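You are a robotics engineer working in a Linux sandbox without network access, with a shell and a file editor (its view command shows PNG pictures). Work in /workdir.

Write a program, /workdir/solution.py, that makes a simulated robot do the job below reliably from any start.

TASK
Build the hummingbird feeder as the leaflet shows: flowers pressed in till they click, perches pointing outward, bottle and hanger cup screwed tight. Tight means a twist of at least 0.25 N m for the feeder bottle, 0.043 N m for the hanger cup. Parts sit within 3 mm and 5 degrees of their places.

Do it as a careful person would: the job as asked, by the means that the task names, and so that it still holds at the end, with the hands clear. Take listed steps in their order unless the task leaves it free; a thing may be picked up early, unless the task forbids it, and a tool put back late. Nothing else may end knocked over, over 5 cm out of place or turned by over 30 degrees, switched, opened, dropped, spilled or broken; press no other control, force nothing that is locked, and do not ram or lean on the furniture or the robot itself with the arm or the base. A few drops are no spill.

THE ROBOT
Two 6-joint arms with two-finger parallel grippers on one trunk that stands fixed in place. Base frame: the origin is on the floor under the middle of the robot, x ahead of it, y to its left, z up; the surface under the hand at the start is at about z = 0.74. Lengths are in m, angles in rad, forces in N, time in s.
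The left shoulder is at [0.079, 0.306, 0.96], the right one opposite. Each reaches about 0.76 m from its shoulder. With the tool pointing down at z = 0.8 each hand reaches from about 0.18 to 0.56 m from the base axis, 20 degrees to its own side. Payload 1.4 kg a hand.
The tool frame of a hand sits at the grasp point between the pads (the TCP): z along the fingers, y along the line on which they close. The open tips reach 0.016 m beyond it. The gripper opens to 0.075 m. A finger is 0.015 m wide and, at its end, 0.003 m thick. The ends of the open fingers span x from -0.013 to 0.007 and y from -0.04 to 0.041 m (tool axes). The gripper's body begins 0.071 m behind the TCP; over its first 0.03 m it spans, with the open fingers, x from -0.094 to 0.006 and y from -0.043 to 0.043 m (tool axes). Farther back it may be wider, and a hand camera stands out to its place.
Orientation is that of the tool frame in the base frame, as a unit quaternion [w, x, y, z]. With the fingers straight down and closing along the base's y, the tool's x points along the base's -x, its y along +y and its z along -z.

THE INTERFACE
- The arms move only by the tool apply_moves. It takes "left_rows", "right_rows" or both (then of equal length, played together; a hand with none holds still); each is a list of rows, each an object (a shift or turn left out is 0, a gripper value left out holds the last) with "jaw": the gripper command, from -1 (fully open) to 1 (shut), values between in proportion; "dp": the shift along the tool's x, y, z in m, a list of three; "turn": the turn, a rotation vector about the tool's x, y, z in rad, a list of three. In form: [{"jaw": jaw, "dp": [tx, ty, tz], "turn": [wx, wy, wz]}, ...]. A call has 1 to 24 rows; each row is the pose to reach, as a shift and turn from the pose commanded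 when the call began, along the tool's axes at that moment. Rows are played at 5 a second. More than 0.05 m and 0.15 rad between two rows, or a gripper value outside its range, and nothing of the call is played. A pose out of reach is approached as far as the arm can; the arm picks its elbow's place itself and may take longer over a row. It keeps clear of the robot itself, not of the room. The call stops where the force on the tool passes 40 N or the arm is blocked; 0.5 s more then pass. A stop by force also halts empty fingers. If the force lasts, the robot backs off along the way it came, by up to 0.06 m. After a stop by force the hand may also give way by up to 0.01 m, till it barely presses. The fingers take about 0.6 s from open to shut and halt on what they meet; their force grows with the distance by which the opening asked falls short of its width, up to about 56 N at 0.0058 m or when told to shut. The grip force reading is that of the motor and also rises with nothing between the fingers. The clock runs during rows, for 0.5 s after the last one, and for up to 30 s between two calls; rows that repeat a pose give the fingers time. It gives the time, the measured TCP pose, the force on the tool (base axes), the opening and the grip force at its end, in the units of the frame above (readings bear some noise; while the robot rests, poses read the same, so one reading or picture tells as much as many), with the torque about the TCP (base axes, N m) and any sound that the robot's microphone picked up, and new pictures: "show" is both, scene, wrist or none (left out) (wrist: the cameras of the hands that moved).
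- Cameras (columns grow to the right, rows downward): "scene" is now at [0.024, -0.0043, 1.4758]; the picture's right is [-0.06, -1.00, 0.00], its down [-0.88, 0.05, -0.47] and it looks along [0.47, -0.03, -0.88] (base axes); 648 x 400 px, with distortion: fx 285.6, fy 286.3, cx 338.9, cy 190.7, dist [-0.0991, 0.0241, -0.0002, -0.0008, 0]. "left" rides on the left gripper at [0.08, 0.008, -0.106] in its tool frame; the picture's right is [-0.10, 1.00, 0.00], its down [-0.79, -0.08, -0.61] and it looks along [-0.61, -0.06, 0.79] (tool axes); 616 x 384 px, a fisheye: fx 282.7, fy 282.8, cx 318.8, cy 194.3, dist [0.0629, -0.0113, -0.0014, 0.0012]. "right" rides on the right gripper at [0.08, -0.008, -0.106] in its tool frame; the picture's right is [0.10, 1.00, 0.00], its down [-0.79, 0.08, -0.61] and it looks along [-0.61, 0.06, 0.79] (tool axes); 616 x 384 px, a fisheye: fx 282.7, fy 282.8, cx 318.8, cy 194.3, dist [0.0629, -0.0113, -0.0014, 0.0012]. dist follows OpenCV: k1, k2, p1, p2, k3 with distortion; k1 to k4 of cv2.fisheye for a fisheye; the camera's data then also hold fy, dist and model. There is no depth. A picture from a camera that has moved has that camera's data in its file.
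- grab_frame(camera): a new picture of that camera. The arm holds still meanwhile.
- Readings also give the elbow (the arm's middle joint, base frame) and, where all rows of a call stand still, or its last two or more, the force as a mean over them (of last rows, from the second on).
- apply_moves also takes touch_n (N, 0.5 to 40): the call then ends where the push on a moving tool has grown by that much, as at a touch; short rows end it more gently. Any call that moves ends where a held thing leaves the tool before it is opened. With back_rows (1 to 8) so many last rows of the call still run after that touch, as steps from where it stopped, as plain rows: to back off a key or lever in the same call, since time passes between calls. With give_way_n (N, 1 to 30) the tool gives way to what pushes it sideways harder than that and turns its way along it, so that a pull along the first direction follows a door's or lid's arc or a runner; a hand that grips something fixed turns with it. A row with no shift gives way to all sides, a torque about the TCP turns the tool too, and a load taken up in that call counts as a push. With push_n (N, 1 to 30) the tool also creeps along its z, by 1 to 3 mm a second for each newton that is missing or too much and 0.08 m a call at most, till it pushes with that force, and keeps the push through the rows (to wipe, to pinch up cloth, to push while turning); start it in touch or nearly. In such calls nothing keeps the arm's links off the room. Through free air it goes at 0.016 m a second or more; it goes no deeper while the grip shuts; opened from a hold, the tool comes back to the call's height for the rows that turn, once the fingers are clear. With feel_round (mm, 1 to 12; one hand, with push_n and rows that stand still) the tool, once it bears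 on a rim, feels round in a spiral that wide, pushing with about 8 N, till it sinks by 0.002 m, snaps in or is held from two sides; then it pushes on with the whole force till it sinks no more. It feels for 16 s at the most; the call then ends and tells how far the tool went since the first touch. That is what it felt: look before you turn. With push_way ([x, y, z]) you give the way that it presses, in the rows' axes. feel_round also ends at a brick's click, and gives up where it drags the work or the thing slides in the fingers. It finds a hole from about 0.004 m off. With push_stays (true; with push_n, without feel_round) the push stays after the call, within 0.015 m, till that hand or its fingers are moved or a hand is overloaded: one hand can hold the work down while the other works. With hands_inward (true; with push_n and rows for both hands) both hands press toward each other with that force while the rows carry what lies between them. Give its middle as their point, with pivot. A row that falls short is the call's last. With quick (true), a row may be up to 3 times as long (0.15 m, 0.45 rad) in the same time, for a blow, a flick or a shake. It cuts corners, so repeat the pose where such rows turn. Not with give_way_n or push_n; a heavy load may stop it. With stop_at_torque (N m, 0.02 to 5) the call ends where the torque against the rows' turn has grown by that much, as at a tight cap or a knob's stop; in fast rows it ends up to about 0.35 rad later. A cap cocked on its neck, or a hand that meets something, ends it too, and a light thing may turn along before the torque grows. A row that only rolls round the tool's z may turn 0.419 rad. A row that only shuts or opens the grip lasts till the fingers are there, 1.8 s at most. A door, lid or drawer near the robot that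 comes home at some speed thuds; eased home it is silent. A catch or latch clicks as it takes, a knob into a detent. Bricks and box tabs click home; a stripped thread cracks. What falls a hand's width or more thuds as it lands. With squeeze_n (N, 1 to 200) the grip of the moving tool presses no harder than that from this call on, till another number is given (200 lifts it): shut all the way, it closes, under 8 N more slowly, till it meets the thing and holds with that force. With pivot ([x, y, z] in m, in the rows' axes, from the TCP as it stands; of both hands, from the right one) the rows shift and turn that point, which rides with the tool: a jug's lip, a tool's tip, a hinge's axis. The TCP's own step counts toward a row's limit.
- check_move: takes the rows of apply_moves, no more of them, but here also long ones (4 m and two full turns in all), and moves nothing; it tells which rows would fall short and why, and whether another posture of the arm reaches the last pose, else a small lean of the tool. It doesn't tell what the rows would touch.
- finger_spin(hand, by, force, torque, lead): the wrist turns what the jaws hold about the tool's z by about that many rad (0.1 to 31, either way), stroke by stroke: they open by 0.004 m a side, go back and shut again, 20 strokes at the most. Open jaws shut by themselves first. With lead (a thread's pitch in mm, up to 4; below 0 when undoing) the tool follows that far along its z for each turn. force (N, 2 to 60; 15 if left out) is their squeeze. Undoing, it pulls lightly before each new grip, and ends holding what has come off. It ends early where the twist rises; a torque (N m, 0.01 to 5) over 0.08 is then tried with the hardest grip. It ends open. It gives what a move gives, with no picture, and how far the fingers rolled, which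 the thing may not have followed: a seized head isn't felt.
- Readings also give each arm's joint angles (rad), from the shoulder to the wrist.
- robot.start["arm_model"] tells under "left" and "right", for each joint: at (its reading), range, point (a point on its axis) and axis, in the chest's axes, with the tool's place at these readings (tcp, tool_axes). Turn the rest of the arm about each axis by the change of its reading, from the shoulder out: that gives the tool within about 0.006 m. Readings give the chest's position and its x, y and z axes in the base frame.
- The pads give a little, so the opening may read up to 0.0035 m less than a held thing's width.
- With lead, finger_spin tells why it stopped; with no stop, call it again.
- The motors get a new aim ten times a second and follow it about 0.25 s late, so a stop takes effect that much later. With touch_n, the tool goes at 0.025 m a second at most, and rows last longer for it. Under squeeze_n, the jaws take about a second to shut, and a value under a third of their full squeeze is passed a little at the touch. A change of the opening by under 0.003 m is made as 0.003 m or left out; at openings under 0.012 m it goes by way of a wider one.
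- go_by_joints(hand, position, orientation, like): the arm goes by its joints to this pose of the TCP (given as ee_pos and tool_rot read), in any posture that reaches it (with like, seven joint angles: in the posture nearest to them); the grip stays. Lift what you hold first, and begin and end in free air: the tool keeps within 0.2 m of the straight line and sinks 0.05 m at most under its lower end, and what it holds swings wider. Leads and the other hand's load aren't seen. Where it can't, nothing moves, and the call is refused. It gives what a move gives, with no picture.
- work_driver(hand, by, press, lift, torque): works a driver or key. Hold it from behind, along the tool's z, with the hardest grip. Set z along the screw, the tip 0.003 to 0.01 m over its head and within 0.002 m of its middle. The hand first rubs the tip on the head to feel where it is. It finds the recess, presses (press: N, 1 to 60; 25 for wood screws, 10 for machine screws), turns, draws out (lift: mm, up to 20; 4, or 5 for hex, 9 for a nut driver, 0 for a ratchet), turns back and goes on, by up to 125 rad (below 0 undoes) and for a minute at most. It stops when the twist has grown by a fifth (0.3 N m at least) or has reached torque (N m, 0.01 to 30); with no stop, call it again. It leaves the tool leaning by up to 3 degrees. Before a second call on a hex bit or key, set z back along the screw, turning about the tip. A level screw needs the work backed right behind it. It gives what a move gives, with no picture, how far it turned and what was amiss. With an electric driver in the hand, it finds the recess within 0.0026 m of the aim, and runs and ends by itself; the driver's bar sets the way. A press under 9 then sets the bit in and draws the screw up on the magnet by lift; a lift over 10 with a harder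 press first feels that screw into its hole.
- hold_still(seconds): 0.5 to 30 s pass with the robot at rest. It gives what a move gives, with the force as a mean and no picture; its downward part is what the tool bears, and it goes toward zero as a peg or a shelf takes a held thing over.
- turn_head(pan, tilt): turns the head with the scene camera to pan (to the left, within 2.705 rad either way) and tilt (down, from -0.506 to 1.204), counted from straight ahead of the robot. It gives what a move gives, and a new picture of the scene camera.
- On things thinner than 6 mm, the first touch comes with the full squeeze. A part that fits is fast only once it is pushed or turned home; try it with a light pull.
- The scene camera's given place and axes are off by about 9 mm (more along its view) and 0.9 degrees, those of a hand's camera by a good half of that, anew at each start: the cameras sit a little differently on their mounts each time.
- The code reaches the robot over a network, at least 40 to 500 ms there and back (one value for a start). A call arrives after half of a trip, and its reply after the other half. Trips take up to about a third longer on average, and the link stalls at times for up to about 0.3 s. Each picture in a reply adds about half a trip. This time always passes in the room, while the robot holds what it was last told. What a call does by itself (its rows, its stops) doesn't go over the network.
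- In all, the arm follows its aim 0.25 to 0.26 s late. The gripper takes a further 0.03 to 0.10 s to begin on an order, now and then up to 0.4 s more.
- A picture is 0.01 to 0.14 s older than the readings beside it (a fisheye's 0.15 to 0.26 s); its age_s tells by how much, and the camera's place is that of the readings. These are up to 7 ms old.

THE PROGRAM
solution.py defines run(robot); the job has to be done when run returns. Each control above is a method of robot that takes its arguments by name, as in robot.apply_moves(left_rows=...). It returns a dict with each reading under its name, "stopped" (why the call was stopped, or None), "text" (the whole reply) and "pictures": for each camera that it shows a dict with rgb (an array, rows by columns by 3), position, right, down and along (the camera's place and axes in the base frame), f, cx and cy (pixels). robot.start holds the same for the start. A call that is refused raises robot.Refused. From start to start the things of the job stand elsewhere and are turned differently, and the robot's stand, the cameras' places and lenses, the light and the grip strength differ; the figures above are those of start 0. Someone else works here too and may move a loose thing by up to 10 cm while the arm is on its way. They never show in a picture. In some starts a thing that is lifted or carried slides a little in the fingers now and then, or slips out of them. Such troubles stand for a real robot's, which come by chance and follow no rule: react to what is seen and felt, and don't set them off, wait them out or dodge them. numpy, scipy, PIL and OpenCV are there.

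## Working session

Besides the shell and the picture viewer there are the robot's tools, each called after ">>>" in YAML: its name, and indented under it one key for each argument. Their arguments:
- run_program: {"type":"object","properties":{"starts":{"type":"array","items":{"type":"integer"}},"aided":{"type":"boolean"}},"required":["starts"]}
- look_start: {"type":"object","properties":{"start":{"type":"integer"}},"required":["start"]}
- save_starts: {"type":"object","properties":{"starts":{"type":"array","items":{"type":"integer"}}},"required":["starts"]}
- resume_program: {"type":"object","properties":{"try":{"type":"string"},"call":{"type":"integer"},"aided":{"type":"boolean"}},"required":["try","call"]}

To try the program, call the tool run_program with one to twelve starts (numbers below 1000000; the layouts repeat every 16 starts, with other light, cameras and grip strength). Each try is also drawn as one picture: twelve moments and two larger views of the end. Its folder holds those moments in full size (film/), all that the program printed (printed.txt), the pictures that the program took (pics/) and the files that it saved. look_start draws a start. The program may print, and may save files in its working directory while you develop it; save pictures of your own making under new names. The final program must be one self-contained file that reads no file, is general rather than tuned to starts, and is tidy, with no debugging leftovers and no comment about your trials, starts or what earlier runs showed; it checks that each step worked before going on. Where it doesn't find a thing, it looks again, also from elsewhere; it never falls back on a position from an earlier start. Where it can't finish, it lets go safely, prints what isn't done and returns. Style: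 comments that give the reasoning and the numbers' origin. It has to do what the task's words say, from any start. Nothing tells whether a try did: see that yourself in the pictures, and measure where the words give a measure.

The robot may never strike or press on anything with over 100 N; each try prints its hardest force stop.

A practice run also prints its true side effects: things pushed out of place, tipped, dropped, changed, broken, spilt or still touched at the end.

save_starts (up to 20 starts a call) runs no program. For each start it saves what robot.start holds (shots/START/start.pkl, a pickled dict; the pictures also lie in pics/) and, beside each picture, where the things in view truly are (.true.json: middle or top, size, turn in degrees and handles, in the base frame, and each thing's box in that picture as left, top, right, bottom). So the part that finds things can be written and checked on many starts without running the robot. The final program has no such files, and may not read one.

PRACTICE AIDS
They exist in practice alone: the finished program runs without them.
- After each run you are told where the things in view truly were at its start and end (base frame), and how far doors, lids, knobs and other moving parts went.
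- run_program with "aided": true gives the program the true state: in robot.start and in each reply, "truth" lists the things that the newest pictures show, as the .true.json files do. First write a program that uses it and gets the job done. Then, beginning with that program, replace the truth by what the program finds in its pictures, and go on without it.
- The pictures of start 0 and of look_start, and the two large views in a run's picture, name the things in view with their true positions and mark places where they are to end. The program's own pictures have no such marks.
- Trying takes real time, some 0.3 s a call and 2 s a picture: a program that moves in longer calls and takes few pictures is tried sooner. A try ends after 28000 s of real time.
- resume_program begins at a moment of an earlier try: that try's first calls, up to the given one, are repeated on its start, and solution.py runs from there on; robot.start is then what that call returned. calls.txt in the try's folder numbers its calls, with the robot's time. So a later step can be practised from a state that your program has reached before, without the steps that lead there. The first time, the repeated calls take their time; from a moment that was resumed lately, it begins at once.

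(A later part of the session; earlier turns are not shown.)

>>> run_program:
  starts: [170,171,172,173,174,175,176,177,178,179,180,181]

```text
start 170: the program ran to its end; ended at 2073 s after 975 calls; force stops 0; side effects: none; picture: runs/065_start170/film.png
truly, at the start (base frame, m): feeder basin middle [0.429, -0.064, 0.76], turned -89.0 degrees; feeder cover middle [0.309, 0.177, 0.749], turned -150.0 degrees; feeder perch middle [0.285, -0.237, 0.747], turned -117.0 degrees; feeder perch middle [0.568, -0.313, 0.753], turned 108.0 degrees; feeder perch middle [0.383, -0.503, 0.747], turned -34.0 degrees; feeder flower middle [0.509, 0.04, 0.752], turned -125.0 degrees; feeder flower middle [0.42, 0.263, 0.752], turned -95.0 degrees; feeder flower middle [0.334, -0.084, 0.752], turned -4.0 degrees; feeder bottle middle [0.362, -0.308, 0.776], turned 89.0 degrees; hanger cup middle [0.331, -0.369, 0.771], turned -132.0 degrees; bottle rack middle [0.37, -0.303, 0.755], turned -105.0 degrees; perch board middle [0.505, -0.33, 0.755], turned -90.0 degrees; flower board middle [0.51, 0.19, 0.752], turned -90.0 degrees; water filter leaflet middle [0.681, -0.29, 0.873], turned 90.0 degrees; feeder leaflet middle [0.685, 0.15, 0.873], turned -89.0 degrees
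truly, at the end (base frame, m): feeder basin middle [0.352, 0.016, 0.76], turned -148.0 degrees; feeder cover middle [0.356, 0.009, 0.775], turned -148.0 degrees; feeder perch middle [0.438, 0.012, 0.761], turned 2.0 degrees; feeder perch middle [0.314, 0.078, 0.761], turned 122.0 degrees; feeder perch middle [0.318, -0.062, 0.761], turned -118.0 degrees; feeder flower middle [0.336, 0.043, 0.772], turned -88.0 degrees; feeder flower middle [0.396, 0.01, 0.772], turned 152.0 degrees; feeder flower middle [0.337, -0.026, 0.772], turned 92.0 degrees; feeder bottle middle [0.356, 0.009, 0.837], turned 76.0 degrees; hanger cup middle [0.356, 0.009, 0.929], turned 150.0 degrees; bottle rack middle [0.37, -0.304, 0.755], turned -105.0 degrees; perch board middle [0.505, -0.33, 0.755], turned -90.0 degrees; new diaphragm middle [0.41, -0.73, 0.749], turned -90.0 degrees; flower board middle [0.51, 0.19, 0.752], turned -90.0 degrees
Trying again: the left fingers have not closed on the bottle.
Trying again: the left fingers have not closed on the hanger cup.
The feeder is built.

start 171: the program ran to its end; ended at 1550 s after 857 calls; force stops 0; side effects: none; picture: runs/065_start171/film.png
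truly, at the start (base frame, m): feeder basin middle [0.425, 0.039, 0.76], turned -79.0 degrees; feeder cover middle [0.338, 0.229, 0.749], turned 70.0 degrees; feeder perch middle [0.464, -0.422, 0.747], turned -174.0 degrees; feeder perch middle [0.42, -0.168, 0.765], turned 72.0 degrees; feeder perch middle [0.231, -0.102, 0.747], turned 139.0 degrees; feeder flower middle [0.365, 0.338, 0.752], turned 27.0 degrees; feeder flower middle [0.307, 0.109, 0.752], turned 20.0 degrees; feeder flower middle [0.276, 0.053, 0.752], turned 66.0 degrees; feeder bottle middle [0.252, -0.2, 0.768], turned -107.0 degrees; hanger cup middle [0.296, -0.292, 0.763], turned -121.0 degrees; bottle rack middle [0.33, -0.16, 0.755], turned -90.0 degrees; perch board middle [0.454, -0.233, 0.755], turned -89.0 degrees; flower board middle [0.46, 0.29, 0.752], turned -90.0 degrees; water filter leaflet middle [0.631, -0.19, 0.873], turned 90.0 degrees; feeder leaflet middle [0.638, 0.257, 0.873], turned -90.0 degrees; new diaphragm middle [0.36, -0.63, 0.749], turned -90.0 degrees
truly, at the end (base frame, m): feeder basin middle [0.371, 0.027, 0.76], turned -106.0 degrees; feeder cover middle [0.379, 0.025, 0.775], turned 134.0 degrees; feeder perch middle [0.301, 0.047, 0.761], turned 164.0 degrees; feeder perch middle [0.437, 0.081, 0.761], turned 44.0 degrees; feeder perch middle [0.399, -0.054, 0.761], turned -76.0 degrees; feeder flower middle [0.34, 0.035, 0.772], turned 133.0 degrees; feeder flower middle [0.389, -0.014, 0.772], turned 75.0 degrees; feeder flower middle [0.407, 0.052, 0.772], turned 14.0 degrees; feeder bottle middle [0.379, 0.025, 0.837], turned 30.0 degrees; hanger cup middle [0.379, 0.025, 0.929], turned -6.0 degrees; new diaphragm middle [0.36, -0.63, 0.749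], turned -90.0 degrees; flower board middle [0.46, 0.29, 0.752], turned -90.0 degrees; perch board middle [0.454, -0.233, 0.755], turned -89.0 degrees; bottle rack middle [0.33, -0.16, 0.755], turned -90.0 degrees; valve leaflet middle [0.629, -0.63, 0.873], turned -90.0 degrees; valve bonnet middle [0.41, -0.85, 0.832], turned -90.0 degrees
The feeder is built.

start 172: the program ran to its end; ended at 1737 s after 969 calls; force stops 0; side effects: none; picture: runs/065_start172/film.png
truly, at the start (base frame, m): feeder basin middle [0.584, -0.025, 0.76], turned -93.0 degrees; feeder cover middle [0.49, 0.142, 0.749], turned -96.0 degrees; feeder perch middle [0.431, -0.034, 0.747], turned -175.0 degrees; feeder perch middle [0.644, -0.4, 0.757], turned 80.0 degrees; feeder perch middle [0.461, -0.42, 0.747], turned -9.0 degrees; feeder flower middle [0.387, 0.056, 0.752], turned -141.0 degrees; feeder flower middle [0.49, 0.253, 0.752], turned -15.0 degrees; feeder flower middle [0.541, 0.249, 0.752], turned -65.0 degrees; feeder bottle middle [0.383, -0.2, 0.768], turned -79.0 degrees; hanger cup middle [0.513, -0.279, 0.771], turned 106.0 degrees; bottle rack middle [0.475, -0.243, 0.755], turned -76.0 degrees; perch board middle [0.6, -0.305, 0.755], turned -90.0 degrees; flower board middle [0.61, 0.24, 0.752], turned -90.0 degrees
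truly, at the end (base frame, m): feeder basin middle [0.437, 0.171, 0.76], turned -167.0 degrees; feeder cover middle [0.439, 0.162, 0.775], turned -167.0 degrees; feeder perch middle [0.42, 0.241, 0.761], turned 103.0 degrees; feeder perch middle [0.379, 0.107, 0.761], turned -137.0 degrees; feeder perch middle [0.516, 0.139, 0.761], turned -17.0 degrees; feeder flower middle [0.409, 0.135, 0.772], turned -166.0 degrees; feeder flower middle [0.43, 0.201, 0.772], turned -48.0 degrees; feeder bottle middle [0.439, 0.162, 0.837], turned 65.0 degrees; hanger cup middle [0.439, 0.162, 0.929], turned 132.0 degrees; bottle rack middle [0.475, -0.243, 0.755], turned -76.0 degrees; new diaphragm middle [0.51, -0.68, 0.749], turned -90.0 degrees
Trying again: the perch is not where it was.
Trying again: no hand can mount the perch as it is held.
The feeder is built.

start 173: the program ran to its end; ended at 1795 s after 1057 calls; force stops 0; side effects: none; picture: runs/065_start173/film.png
truly, at the start (base frame, m): feeder basin middle [0.502, -0.01, 0.76], turned 66.0 degrees; feeder cover middle [0.423, 0.231, 0.749], turned 110.0 degrees; feeder perch middle [0.571, -0.207, 0.759], turned -179.0 degrees; feeder perch middle [0.507, -0.164, 0.751], turned -27.0 degrees; feeder perch middle [0.527, -0.427, 0.747], turned 0.0 degrees; feeder flower middle [0.6, 0.213, 0.752], turned 142.0 degrees; feeder flower middle [0.521, 0.371, 0.752], turned 150.0 degrees; feeder flower middle [0.529, 0.13, 0.752], turned -28.0 degrees; feeder bottle middle [0.353, -0.377, 0.768], turned -139.0 degrees; hanger cup middle [0.361, -0.263, 0.771], turned 173.0 degrees; bottle rack middle [0.397, -0.231, 0.755], turned -98.0 degrees; perch board middle [0.542, -0.275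, 0.755], turned -87.0 degrees; flower board middle [0.56, 0.256, 0.752], turned -92.0 degrees; water filter leaflet middle [0.731, -0.24, 0.873], turned 90.0 degrees
truly, at the end (base frame, m): feeder basin middle [0.395, -0.056, 0.76], turned 48.0 degrees; feeder cover middle [0.389, -0.05, 0.775], turned 47.0 degrees; feeder perch middle [0.312, -0.076, 0.761], turned -162.0 degrees; feeder perch middle [0.405, 0.029, 0.761], turned 78.0 degrees; feeder perch middle [0.449, -0.105, 0.761], turned -43.0 degrees; feeder flower middle [0.419, -0.077, 0.772], turned -72.0 degrees; feeder flower middle [0.397, -0.011, 0.772], turned 108.0 degrees; feeder flower middle [0.351, -0.063, 0.772], turned 109.0 degrees; feeder bottle middle [0.389, -0.05, 0.837], turned 128.0 degrees; hanger cup middle [0.389, -0.05, 0.929], turned -127.0 degrees; bottle rack middle [0.397, -0.231, 0.755], turned -98.0 degrees; new diaphragm middle [0.46, -0.68, 0.749], turned -90.0 degrees; perch board middle [0.542, -0.275, 0.755], turned -87.0 degrees; flower board middle [0.56, 0.256, 0.752], turned -92.0 degrees
The feeder is built.

start 174: the program ran to its end; ended at 1684 s after 981 calls; force stops 0; side effects: none; picture: runs/065_start174/film.png
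truly, at the start (base frame, m): feeder basin middle [0.408, -0.007, 0.76], turned -88.0 degrees; feeder cover middle [0.308, 0.24, 0.749], turned 69.0 degrees; feeder perch middle [0.238, -0.103, 0.747], turned 125.0 degrees; feeder perch middle [0.449, -0.125, 0.747], turned -2.0 degrees; feeder perch middle [0.458, -0.423, 0.747], turned -155.0 degrees; feeder flower middle [0.409, 0.377, 0.752], turned 148.0 degrees; feeder flower middle [0.241, -0.003, 0.752], turned -133.0 degrees; feeder flower middle [0.439, 0.102, 0.752], turned -146.0 degrees; feeder bottle middle [0.266, -0.303, 0.772], turned -95.0 degrees; hanger cup middle [0.341, -0.439, 0.763], turned -10.0 degrees; bottle rack middle [0.346, -0.202, 0.755], turned -90.0 degrees; perch board middle [0.455, -0.28, 0.755], turned -90.0 degrees; flower board middle [0.46, 0.24, 0.752], turned -90.0 degrees; feeder leaflet middle [0.608, 0.202, 0.873], turned -89.0 degrees; water filter leaflet middle [0.631, -0.24, 0.873], turned 90.0 degrees
truly, at the end (base frame, m): feeder basin middle [0.348, 0.025, 0.76], turned -96.0 degrees; feeder cover middle [0.357, 0.023, 0.775], turned 24.0 degrees; feeder perch middle [0.39, -0.05, 0.761], turned -66.0 degrees; feeder perch middle [0.404, 0.09, 0.761], turned 54.0 degrees; feeder perch middle [0.276, 0.032, 0.761], turned 174.0 degrees; feeder flower middle [0.38, 0.056, 0.772], turned 24.0 degrees; feeder flower middle [0.373, -0.013, 0.772], turned 83.0 degrees; feeder flower middle [0.317, 0.028, 0.772], turned 144.0 degrees; feeder bottle middle [0.357, 0.024, 0.837], turned 67.0 degrees; hanger cup middle [0.357, 0.024, 0.929], turned 138.0 degrees; new diaphragm middle [0.36, -0.68, 0.749], turned -90.0 degrees; perch board middle [0.455, -0.28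, 0.755], turned -90.0 degrees; bottle rack middle [0.346, -0.202, 0.755], turned -90.0 degrees; flower board middle [0.46, 0.24, 0.752], turned -90.0 degrees
Trying again: no hand can mount the hanger cup as it is held.
Trying again: the right arm stopped: stopped in row 12 (right hand): the held thing left the tool; the commanded pose is now the measured one.
The feeder is built.

start 175: the program ran to its end; ended at 2009 s after 1026 calls; force stops 0; side effects: none; picture: runs/065_start175/film.png
truly, at the start (base frame, m): feeder basin middle [0.502, -0.044, 0.76], turned 178.0 degrees; feeder cover middle [0.424, 0.169, 0.749], turned 5.0 degrees; feeder perch middle [0.558, -0.255, 0.765], turned 180.0 degrees; feeder perch middle [0.542, -0.517, 0.747], turned 173.0 degrees; feeder perch middle [0.578, -0.182, 0.747], turned -97.0 degrees; feeder flower middle [0.52, 0.343, 0.752], turned -121.0 degrees; feeder flower middle [0.589, 0.089, 0.76], turned -105.0 degrees; feeder flower middle [0.458, 0.284, 0.752], turned 152.0 degrees; feeder bottle middle [0.457, -0.128, 0.767], turned 76.0 degrees; hanger cup middle [0.387, -0.441, 0.763], turned -137.0 degrees; bottle rack middle [0.43, -0.26, 0.755], turned -90.0 degrees; perch board middle [0.555, -0.33, 0.755], turned -90.0 degrees; flower board middle [0.563, 0.193, 0.752], turned -91.0 degrees; feeder leaflet middle [0.729, 0.15, 0.873], turned -90.0 degrees; water filter leaflet middle [0.731, -0.29, 0.873], turned 90.0 degrees
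truly, at the end (base frame, m): feeder basin middle [0.387, 0.052, 0.76], turned 145.0 degrees; feeder cover middle [0.383, 0.045, 0.775], turned -95.0 degrees; feeder perch middle [0.301, 0.051, 0.761], turned 175.0 degrees; feeder perch middle [0.428, 0.111, 0.761], turned 55.0 degrees; feeder perch middle [0.417, -0.029, 0.761], turned -65.0 degrees; feeder flower middle [0.399, 0.008, 0.772], turned 85.0 degrees; feeder flower middle [0.342, 0.048, 0.772], turned -120.0 degrees; feeder flower middle [0.405, 0.077, 0.772], turned 84.0 degrees; feeder bottle middle [0.382, 0.045, 0.837], turned 52.0 degrees; hanger cup middle [0.382, 0.045, 0.929], turned -21.0 degrees; bottle rack middle [0.43, -0.26, 0.755], turned -90.0 degrees; new diaphragm middle [0.46, -0.73, 0.749], turned -90.0 degrees; perch board middle [0.554, -0.33, 0.755], turned -90.0 degrees
Trying again: the flower has not clicked.
Trying again: the bottle is the other way round.
Trying again: the left arm stopped: stopped in row 8 (left hand): the held thing left the tool; the commanded pose is now the measured one.
The feeder is built.

start 176: the program ran to its end; ended at 1606 s after 928 calls; force stops 0; side effects: none; picture: runs/065_start176/film.png
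truly, at the start (base frame, m): feeder basin middle [0.497, -0.066, 0.76], turned 170.0 degrees; feeder cover middle [0.427, 0.24, 0.749], turned -121.0 degrees; feeder perch middle [0.526, -0.517, 0.747], turned 135.0 degrees; feeder perch middle [0.503, -0.237, 0.754], turned 57.0 degrees; feeder perch middle [0.437, -0.424, 0.747], turned -76.0 degrees; feeder flower middle [0.537, 0.044, 0.752], turned 21.0 degrees; feeder flower middle [0.582, 0.303, 0.76], turned 163.0 degrees; feeder flower middle [0.595, 0.153, 0.752], turned -148.0 degrees; feeder bottle middle [0.36, -0.111, 0.767], turned 82.0 degrees; hanger cup middle [0.363, -0.239, 0.763], turned 65.0 degrees; bottle rack middle [0.43, -0.26, 0.755], turned -90.0 degrees; perch board middle [0.555, -0.33, 0.755], turned -90.0 degrees; flower board middle [0.559, 0.215, 0.752], turned -91.0 degrees; water filter leaflet middle [0.731, -0.29, 0.873], turned 90.0 degrees
truly, at the end (base frame, m): feeder basin middle [0.38, 0.054, 0.76], turned 77.0 degrees; feeder cover middle [0.372, 0.056, 0.775], turned -163.0 degrees; feeder perch middle [0.348, 0.133, 0.761], turned 107.0 degrees; feeder perch middle [0.451, 0.038, 0.761], turned -13.0 degrees; feeder perch middle [0.316, -0.004, 0.761], turned -133.0 degrees; feeder flower middle [0.344, 0.026, 0.772], turned 167.0 degrees; feeder flower middle [0.36, 0.094, 0.772], turned 168.0 degrees; feeder bottle middle [0.372, 0.056, 0.837], turned 81.0 degrees; hanger cup middle [0.372, 0.056, 0.929], turned 46.0 degrees; bottle rack middle [0.43, -0.26, 0.755], turned -90.0 degrees; new diaphragm middle [0.46, -0.73, 0.749], turned -90.0 degrees; perch board middle [0.555, -0.33, 0.755], turned -90.0 degrees; flower board middle [0.559, 0.215, 0.752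], turned -91.0 degrees
Trying again: the bottle is the other way round.
The feeder is built.

start 177: the program ran to its end; ended at 1863 s after 978 calls; force stops 0; side effects: none; picture: runs/065_start177/film.png
truly, at the start (base frame, m): feeder basin middle [0.469, -0.022, 0.76], turned 91.0 degrees; feeder cover middle [0.338, 0.165, 0.749], turned 26.0 degrees; feeder perch middle [0.54, -0.304, 0.754], turned -51.0 degrees; feeder perch middle [0.364, -0.39, 0.747], turned 105.0 degrees; feeder perch middle [0.495, -0.446, 0.754], turned -161.0 degrees; feeder flower middle [0.485, 0.329, 0.752], turned 28.0 degrees; feeder flower middle [0.302, 0.035, 0.752], turned -11.0 degrees; feeder flower middle [0.458, 0.178, 0.752], turned 105.0 degrees; feeder bottle middle [0.495, -0.15, 0.768], turned -173.0 degrees; hanger cup middle [0.391, -0.426, 0.767], turned 53.0 degrees; new diaphragm middle [0.41, -0.73, 0.749], turned -90.0 degrees; flower board middle [0.512, 0.223, 0.752], turned -101.0 degrees; valve bonnet middle [0.46, -0.95, 0.832], turned -90.0 degrees; perch board middle [0.505, -0.33, 0.755], turned -90.0 degrees; bottle rack middle [0.358, -0.231, 0.755], turned -103.0 degrees
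truly, at the end (base frame, m): feeder basin middle [0.346, 0.053, 0.76], turned 68.0 degrees; feeder cover middle [0.338, 0.056, 0.775], turned -172.0 degrees; feeder perch middle [0.413, 0.026, 0.761], turned -22.0 degrees; feeder perch middle [0.274, 0.005, 0.761], turned -141.0 degrees; feeder perch middle [0.326, 0.136, 0.761], turned 98.0 degrees; feeder flower middle [0.332, 0.096, 0.772], turned 9.0 degrees; feeder flower middle [0.306, 0.031, 0.772], turned 68.0 degrees; feeder bottle middle [0.338, 0.056, 0.837], turned 1.0 degrees; hanger cup middle [0.338, 0.056, 0.929], turned 39.0 degrees; bottle rack middle [0.358, -0.231, 0.755], turned -103.0 degrees; new diaphragm middle [0.41, -0.73, 0.749], turned -90.0 degrees; perch board middle [0.505, -0.33, 0.755], turned -90.0 degrees; flower board middle [0.512, 0.223, 0.752], turned -101.0 degrees
Trying again: the left arm stopped: stopped in row 8 (left hand): the held thing left the tool; the commanded pose is now the measured one.
Trying again: no hand can mount the hanger cup as it is held.
Trying again: the right arm stopped: stopped in row 11 (right hand): the held thing left the tool; the commanded pose is now the measured one.
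Trying again: no hand can mount the hanger cup as it is held.
The feeder is built.

start 178: the program ran to its end; ended at 1962 s after 1251 calls; force stops 0; side effects: none; picture: runs/065_start178/film.png
truly, at the start (base frame, m): feeder basin middle [0.584, -0.005, 0.76], turned 0.0 degrees; feeder cover middle [0.437, 0.076, 0.749], turned -97.0 degrees; feeder perch middle [0.62, -0.194, 0.751], turned 97.0 degrees; feeder perch middle [0.632, -0.33, 0.763], turned 62.0 degrees; feeder perch middle [0.413, -0.431, 0.747], turned -140.0 degrees; feeder flower middle [0.482, 0.232, 0.752], turned 18.0 degrees; feeder flower middle [0.559, 0.227, 0.752], turned 167.0 degrees; feeder flower middle [0.42, -0.042, 0.752], turned 5.0 degrees; feeder bottle middle [0.428, -0.244, 0.775], turned 72.0 degrees; hanger cup middle [0.448, -0.095, 0.763], turned 179.0 degrees; bottle rack middle [0.451, -0.247, 0.755], turned -104.0 degrees; perch board middle [0.618, -0.313, 0.755], turned -89.0 degrees; flower board middle [0.602, 0.247, 0.752], turned -101.0 degrees
truly, at the end (base frame, m): feeder basin middle [0.42, 0.096, 0.76], turned -62.0 degrees; feeder cover middle [0.428, 0.1, 0.775], turned 178.0 degrees; feeder perch middle [0.43, 0.181, 0.761], turned 88.0 degrees; feeder perch middle [0.497, 0.058, 0.761], turned -32.0 degrees; feeder perch middle [0.356, 0.061, 0.761], turned -151.0 degrees; feeder flower middle [0.462, 0.079, 0.772], turned 60.0 degrees; feeder flower middle [0.392, 0.081, 0.772], turned -61.0 degrees; feeder flower middle [0.429, 0.14, 0.772], turned -33.0 degrees; feeder bottle middle [0.428, 0.1, 0.837], turned 10.0 degrees; hanger cup middle [0.428, 0.1, 0.929], turned -3.0 degrees; bottle rack middle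 [0.452, -0.245, 0.755], turned -104.0 degrees; new diaphragm middle [0.51, -0.68, 0.749], turned -90.0 degrees
Trying again: the flower does not go into its seat.
Trying again: no hand can mount the perch as it is held.
Trying again: no hand can mount the perch as it is held.
Trying again: the right arm finds no free way.
The feeder is built.

start 179: the program ran to its end; ended at 1808 s after 920 calls; force stops 0; side effects: none; picture: runs/065_start179/film.png
truly, at the start (base frame, m): feeder basin middle [0.517, -0.108, 0.76], turned -86.0 degrees; feeder cover middle [0.444, 0.091, 0.749], turned -85.0 degrees; feeder perch middle [0.539, -0.451, 0.755], turned 111.0 degrees; feeder perch middle [0.48, -0.55, 0.747], turned -124.0 degrees; feeder perch middle [0.337, -0.277, 0.747], turned -175.0 degrees; feeder flower middle [0.444, 0.19, 0.752], turned -4.0 degrees; feeder flower middle [0.512, 0.286, 0.752], turned -29.0 degrees; feeder flower middle [0.529, 0.196, 0.752], turned -23.0 degrees; feeder bottle middle [0.38, -0.181, 0.768], turned 84.0 degrees; hanger cup middle [0.389, -0.404, 0.767], turned 156.0 degrees; bottle rack middle [0.444, -0.304, 0.755], turned -86.0 degrees; perch board middle [0.568, -0.368, 0.755], turned -88.0 degrees; flower board middle [0.568, 0.176, 0.752], turned -86.0 degrees; water filter leaflet middle [0.731, -0.34, 0.873], turned 90.0 degrees
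truly, at the end (base frame, m): feeder basin middle [0.385, -0.055, 0.76], turned -103.0 degrees; feeder cover middle [0.393, -0.057, 0.775], turned -103.0 degrees; feeder perch middle [0.418, -0.134, 0.761], turned -72.0 degrees; feeder perch middle [0.448, 0.003, 0.761], turned 47.0 degrees; feeder perch middle [0.314, -0.04, 0.761], turned 168.0 degrees; feeder flower middle [0.354, -0.048, 0.772], turned -103.0 degrees; feeder flower middle [0.42, -0.027, 0.772], turned -164.0 degrees; feeder flower middle [0.405, -0.095, 0.772], turned -103.0 degrees; feeder bottle middle [0.393, -0.057, 0.837], turned -38.0 degrees; hanger cup middle [0.393, -0.057, 0.929], turned 45.0 degrees; bottle rack middle [0.444, -0.304, 0.755], turned -86.0 degrees; perch board middle [0.568, -0.368, 0.755], turned -88.0 degrees
Trying again: the right arm stopped: stopped in row 9 (right hand): the held thing left the tool; the commanded pose is now the measured one.
Trying again: no hand can mount the hanger cup as it is held.
The feeder is built.

start 180: the program ran to its end; ended at 2207 s after 1212 calls; force stops 0; side effects: none; picture: runs/065_start180/film.png
truly, at the start (base frame, m): feeder basin middle [0.46, -0.032, 0.76], turned -166.0 degrees; feeder cover middle [0.457, 0.195, 0.749], turned 37.0 degrees; feeder perch middle [0.566, -0.297, 0.751], turned -167.0 degrees; feeder perch middle [0.626, -0.204, 0.751], turned -91.0 degrees; feeder perch middle [0.526, -0.394, 0.747], turned 23.0 degrees; feeder flower middle [0.653, 0.291, 0.752], turned 4.0 degrees; feeder flower middle [0.601, 0.245, 0.76], turned 149.0 degrees; feeder flower middle [0.576, 0.31, 0.752], turned -147.0 degrees; feeder bottle middle [0.394, -0.251, 0.768], turned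 -122.0 degrees; hanger cup middle [0.549, -0.143, 0.767], turned -135.0 degrees; bottle rack middle [0.48, -0.26, 0.755], turned -90.0 degrees; perch board middle [0.605, -0.33, 0.755], turned -90.0 degrees; flower board middle [0.61, 0.19, 0.752], turned -90.0 degrees
truly, at the end (base frame, m): feeder basin middle [0.441, 0.167, 0.76], turned 151.0 degrees; feeder cover middle [0.437, 0.16, 0.775], turned -89.0 degrees; feeder perch middle [0.356, 0.158, 0.761], turned -179.0 degrees; feeder perch middle [0.479, 0.09, 0.761], turned -59.0 degrees; feeder perch middle [0.476, 0.231, 0.761], turned 61.0 degrees; feeder flower middle [0.458, 0.126, 0.772], turned 30.0 degrees; feeder flower middle [0.456, 0.195, 0.772], turned -31.0 degrees; feeder flower middle [0.397, 0.159, 0.772], turned -148.0 degrees; feeder bottle middle [0.437, 0.16, 0.837], turned 113.0 degrees; hanger cup middle [0.437, 0.16, 0.929], turned -28.0 degrees; bottle rack middle [0.48, -0.26, 0.755], turned -90.0 degrees; new diaphragm middle [0.51, -0.73, 0.749], turned -90.0 degrees; perch board middle [0.605, -0.33, 0.755], turned -90.0 degrees
Trying again: the left arm cannot reach that far.
Trying again: the flower has not clicked.
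Trying again: the flower is not where it was.
Trying again: no hand can mount the perch as it is held.
Trying again: no hand can mount the perch as it is held.
The feeder is built.

start 181: the program ran to its end; ended at 2301 s after 1122 calls; force stops 0; side effects: none; picture: runs/065_start181/film.png
truly, at the start (base frame, m): feeder basin middle [0.417, -0.17, 0.76], turned -90.0 degrees; feeder cover middle [0.274, 0.066, 0.749], turned 124.0 degrees; feeder perch middle [0.44, -0.293, 0.75], turned -40.0 degrees; feeder perch middle [0.389, -0.544, 0.747], turned 87.0 degrees; feeder perch middle [0.485, -0.41, 0.751], turned 160.0 degrees; feeder flower middle [0.274, -0.065, 0.752], turned -139.0 degrees; feeder flower middle [0.498, 0.204, 0.752], turned -34.0 degrees; feeder flower middle [0.386, 0.08, 0.752], turned 31.0 degrees; feeder bottle middle [0.29, -0.201, 0.768], turned 42.0 degrees; hanger cup middle [0.261, -0.406, 0.763], turned -107.0 degrees; bottle rack middle [0.33, -0.36, 0.755], turned -90.0 degrees; perch board middle [0.455, -0.43, 0.755], turned -90.0 degrees; flower board middle [0.465, 0.119, 0.752], turned -85.0 degrees; water filter leaflet middle [0.631, -0.39, 0.873], turned 90.0 degrees; feeder leaflet middle [0.629, 0.05, 0.873], turned -90.0 degrees
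truly, at the end (base frame, m): feeder basin middle [0.366, -0.112, 0.76], turned -158.0 degrees; feeder cover middle [0.369, -0.12, 0.775], turned -38.0 degrees; feeder perch middle [0.449, -0.13, 0.761], turned -6.0 degrees; feeder perch middle [0.32, -0.185, 0.761], turned -128.0 degrees; feeder perch middle [0.338, -0.045, 0.761], turned 112.0 degrees; feeder flower middle [0.345, -0.152, 0.772], turned 20.0 degrees; feeder flower middle [0.354, -0.083, 0.772], turned -7.0 degrees; feeder flower middle [0.409, -0.125, 0.772], turned -99.0 degrees; feeder bottle middle [0.369, -0.12, 0.837], turned 166.0 degrees; hanger cup middle [0.369, -0.12, 0.929], turned -67.0 degrees; bottle rack middle [0.33, -0.36, 0.755], turned -90.0 degrees; perch board middle [0.455, -0.43, 0.755], turned -90.0 degrees; water filter leaflet middle [0.631, -0.39, 0.873], turned 90.0 degrees; new diaphragm middle [0.36, -0.83, 0.749], turned -90.0 degrees
Trying again: the flower is not where it was.
Trying again: the flower is not where it was.
Trying again: the flower is not where it was.
Trying again: the right hand does not get to the bottle.
The feeder is built.
```

View /workdir/runs/065_start172/film.png

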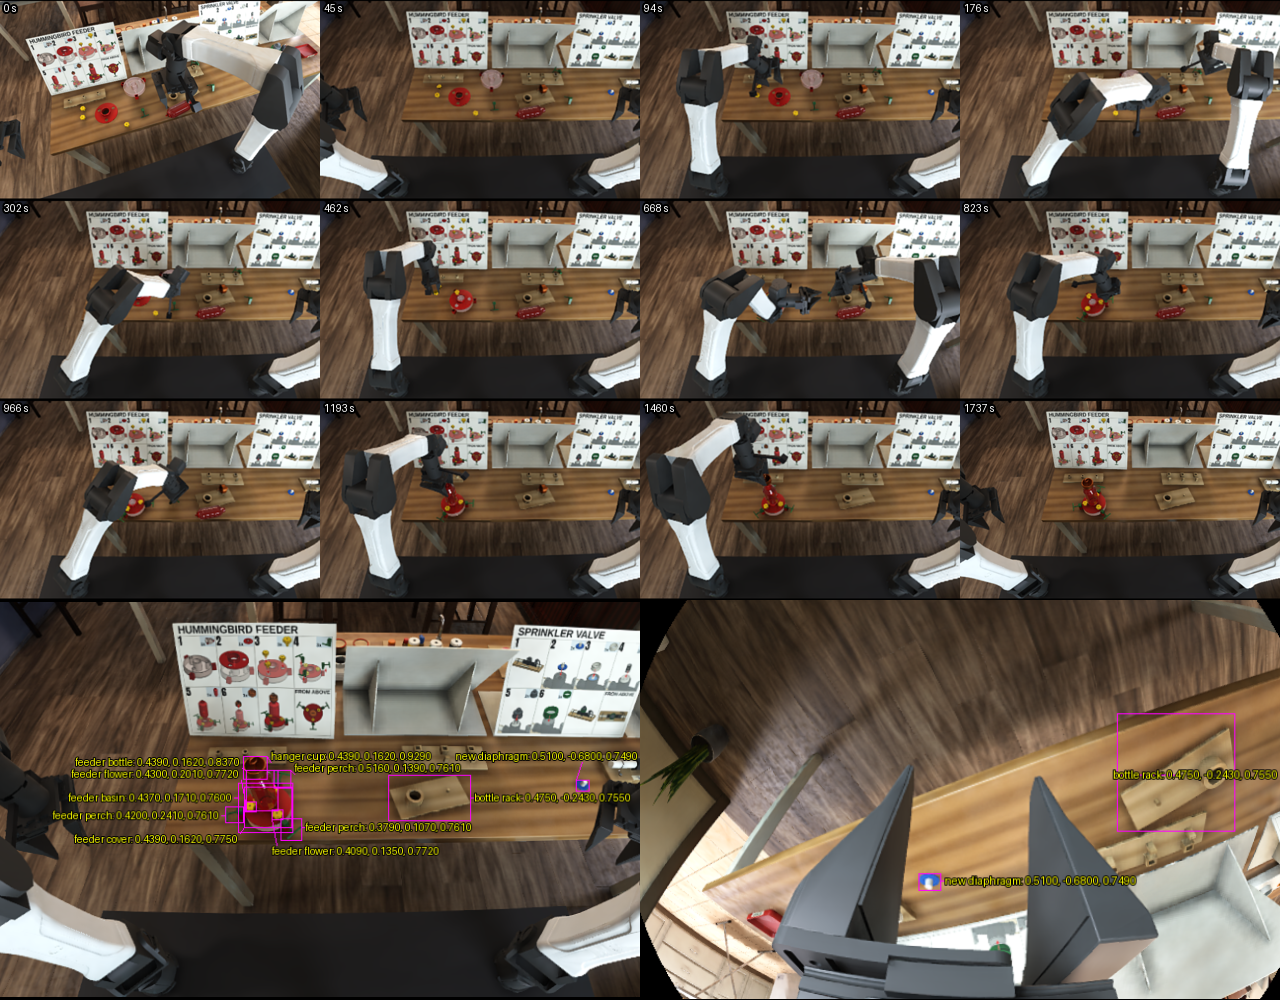

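```bash
cd /workdir/runs/065_start172; ls; ls film; ls pics | wc -l; ls pics | tail -6; head -5 calls.txt | cut -c1-300; tail -40 calls.txt | cut -c1-260
```

```text
calls.txt
film
film.png
pics
printed.txt
solution.py
00_0s.png
01_45s.png
02_94s.png
03_176s.png
04_302s.png
05_462s.png
06_668s.png
07_823s.png
08_966s.png
09_1193s.png
10_1460s.png
11_1737s.png
362
950_left.json
950_left.png
971_left.json
971_left.png
991_left.json
991_left.png
1 1.3 s turn_head
2 1.6 s check_move
3 3.9 s apply_moves
4 4.1 s check_move
5 8.0 s apply_moves
930 1657.4 s apply_moves
931 1661.2 s apply_moves
932 1661.3 s grab_frame
933 1662.8 s apply_moves
934 1665.1 s apply_moves
935 1666.8 s apply_moves
936 1668.9 s apply_moves
937 1671.0 s apply_moves
938 1673.1 s apply_moves
939 1675.2 s apply_moves
940 1677.4 s apply_moves
941 1679.4 s apply_moves
942 1681.5 s apply_moves
943 1683.6 s apply_moves
944 1685.8 s apply_moves
945 1686.6 s apply_moves
946 1688.3 s apply_moves
947 1689.8 s apply_moves
948 1690.9 s apply_moves
949 1692.0 s apply_moves
950 1694.5 s apply_moves
951 1694.7 s grab_frame
952 1696.6 s check_move
953 1700.5 s apply_moves
954 1704.4 s apply_moves
955 1704.6 s grab_frame
956 1706.5 s check_move
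957 1710.4 s apply_moves
958 1714.5 s apply_moves
959 1718.2 s apply_moves
960 1718.4 s grab_frame
961 1719.6 s check_move
962 1723.2 s apply_moves
963 1726.5 s apply_moves
964 1726.7 s grab_frame
965 1727.9 s go_by_joints
966 1728.8 s go_by_joints
967 1729.0 s check_move
968 1733.1 s apply_moves
969 1737.0 s apply_moves
```

```bash
cd /workdir/runs; cat > /workdir/tmp/endpics.py <<'EOF'
import sys, glob, os, cv2, numpy as np
rows=[]
for s in sys.argv[1:]:
    fs=sorted(glob.glob(f'/workdir/runs/065_start{s}/pics/*.png'), key=lambda f:int(os.path.basename(f).split('_')[0]))
    # pictures with the most separate yellow blobs late in the run
    best=[]
    for f in fs[len(fs)//3:]:
        if 'scene' in f: continue
        im=cv2.imread(f); h=cv2.cvtColor(im,cv2.COLOR_BGR2HSV)
        m=((h[...,0]>18)&(h[...,0]<35)&(h[...,1]>170)&(h[...,2]>120)).astype(np.uint8)
        n,l,st,c=cv2.connectedComponentsWithStats(cv2.morphologyEx(m,cv2.MORPH_OPEN,np.ones((3,3),np.uint8)))
        a=sorted(st[1:,4],reverse=True)
        if len(a)>=3 and a[2]>150: best.append(f)
    pick=[best[0],best[len(best)//2],best[-1]] if best else fs[-3:]
    ims=[]
    for f in pick:
        im=cv2.resize(cv2.imread(f),(616,384)); cv2.putText(im,f'{s} {os.path.basename(f)}',(5,20),0,0.6,(255,255,255),2); ims.append(im)
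    rows.append(np.hstack(ims))
cv2.imwrite('/workdir/tmp/endpics.png',np.vstack(rows))
EOF
python3 /workdir/tmp/endpics.py 172 176 177; cmp /workdir/solution.py /workdir/tmp/solution_064.py && echo same; grep -n -i "click\|snap\|TIGHT\|tight" /workdir/solution.py | head -50
```

```text
same
867:        self.sounds.extend(word for word in ("snap", "pop") if word in reply.get("text", ""))
1282:    def clicked(self):
1283:        """A flower snaps as it goes home, and pops if it is pulled out again."""
1284:        return self.sounds[-1:] == ["snap"]
1358:        tight, slack = self.doubt(thing, view.camera), thing.blur(thing.slack) * (reach > 0)
1361:        fit = Fit(view, members, others, pose, tight, NARROW)
1373:                wide = Fit(view, members, others, start, tight + slack, WIDE)
1380:                flipped = max((Fit(view, members, others, start, tight + slack, WIDE)
1389:        moved = evidence(tight + slack, fit.normal, miss) > evidence(tight, fit.normal, miss) + 3
1574:        """Free ways through tight places: trees of random, mostly upward steps grow from both ends till they meet."""
1852:LEAST = 1.2 * MM  # the tightest clearance that is planned for fingers: what they settle to
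1853:# In a tight spot grips are varied: less deep, nearer to an edge of the pads, leaning between their 15 degree steps.
1857:HANDOVER = 2.5  # its cost, against those of tight or awkward grips
1867:    """A cost for tight spots and for postures near the arm's limits; infinite where it does not go at all."""
2012:        tightness = 3 * ramp(between, 7 * MM, 1.5 * MM) + 4 * ramp(between, 3 * MM, 0)
2013:        costs[usable] += np.where(between > 0, tightness, np.inf)
2104:            leave = 1 if thing.parent is None and thing.kind is not BOTTLE else 2  # loose parts lie in tight spots
2312:            if self.clicked() or (place[2] < step.inside and np.hypot(*place[:2]) < 5 * MM):
2360:        # From a tight spot it only has to gain room.
2458:        """Run a part down its thread, which has caught as it was set on, and tighten it.
2462:        # twists: the free-running readings, which begin at the wrist's friction.  firm: tightening strokes in a row.
2495:        raise Failed(f"the {thing.kind.name} does not get tight")
2502:# pushes (N): they rise till it clicks, if it is to click.
2503:Step = namedtuple("Step", "name kind seats mouth inside play pushes clicks thread", defaults=((), False, None))
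2505:# equal grips.  twist (N m): what is asked, and twice the reading's noise.  pushes, squeeze (N): for tightening.
2532:        self.done, self.silent = {}, []  # the part in each finished step; the steps that have ended without their click
2692:            if self.clicked():
2705:        tight = step.thread and self.screw(arm, thing, step)
2709:        if tight or self.clicked():  # a click, or the twist at the thread's end, tells more than any picture
2714:            # If it stays silent under the hardest push too, it has clicked unheard.
2715:            if step.clicks and (self.silent.count(step.name) < 2 or self.sounds):
2717:                raise Failed(f"the {thing.kind.name} has not clicked")
```

View /workdir/tmp/endpics.png

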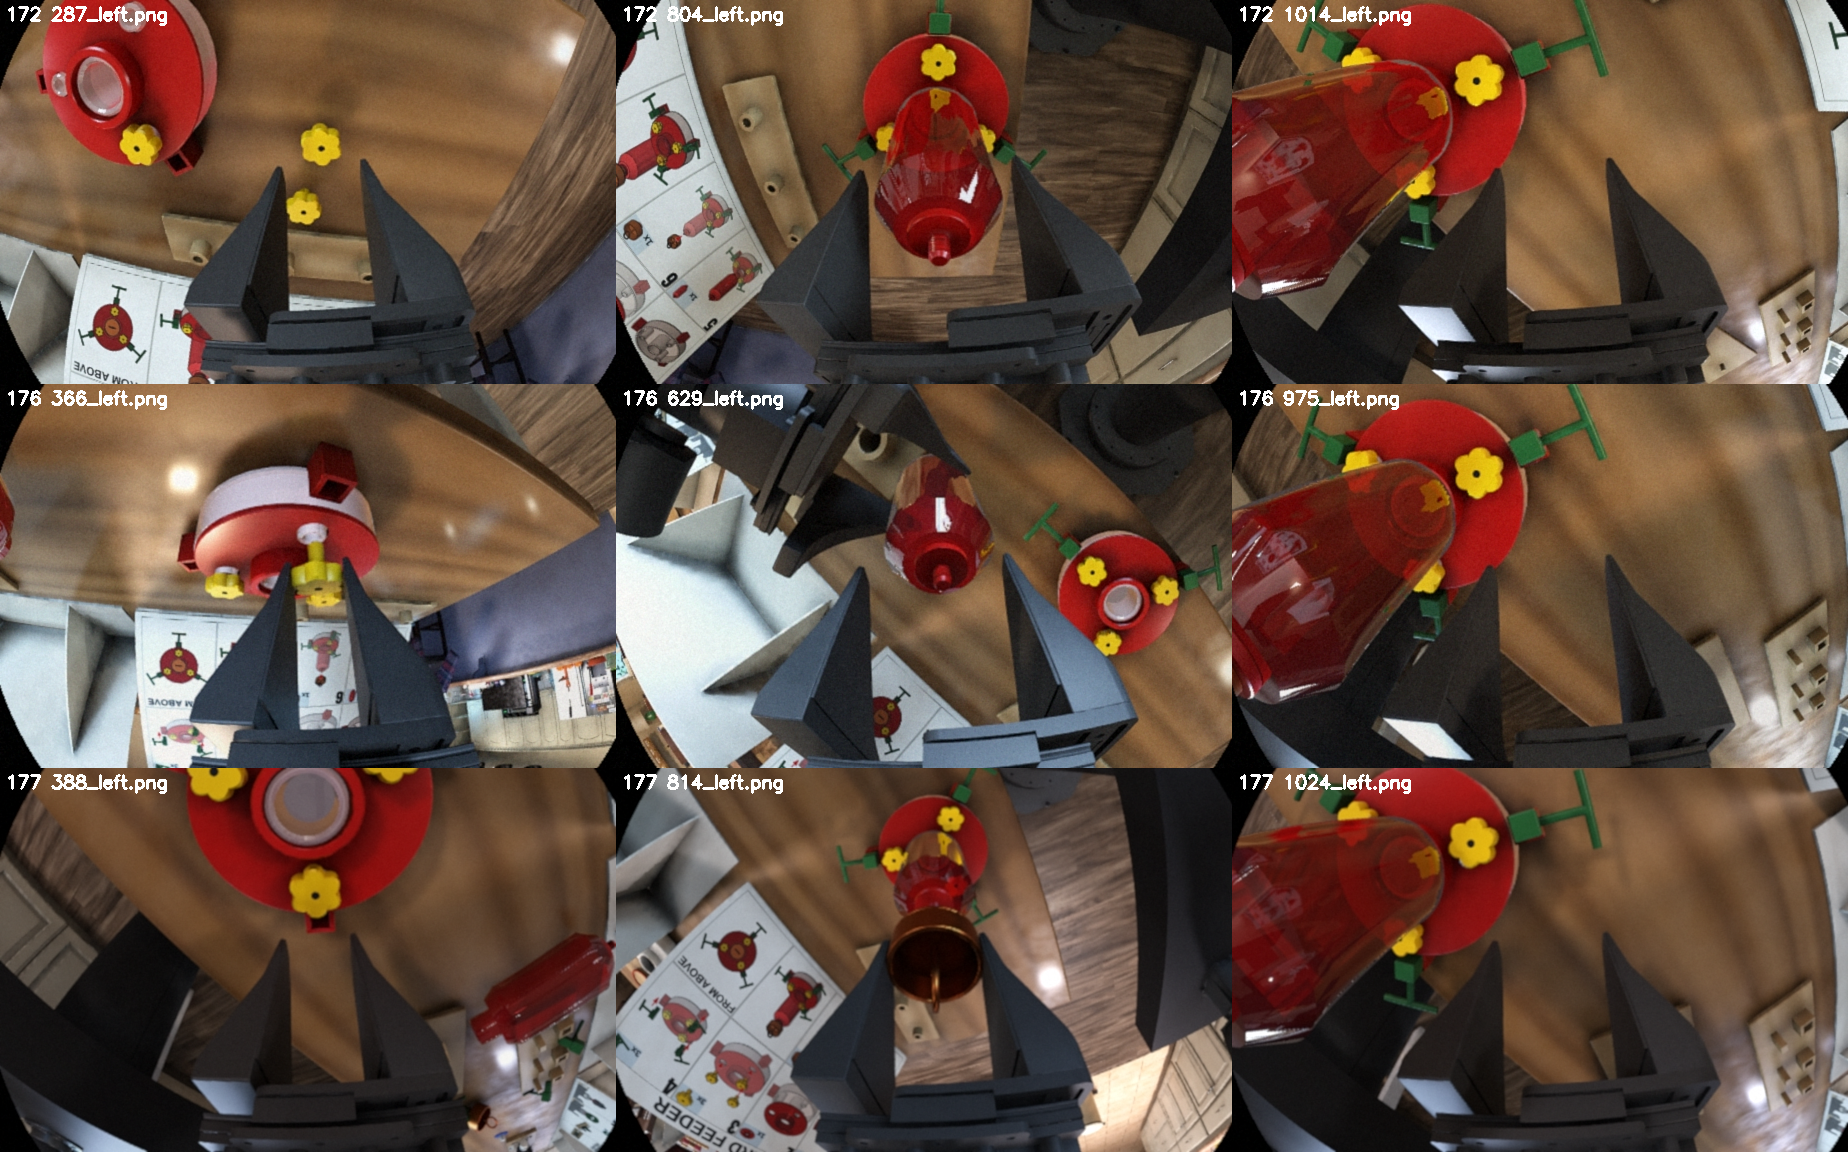

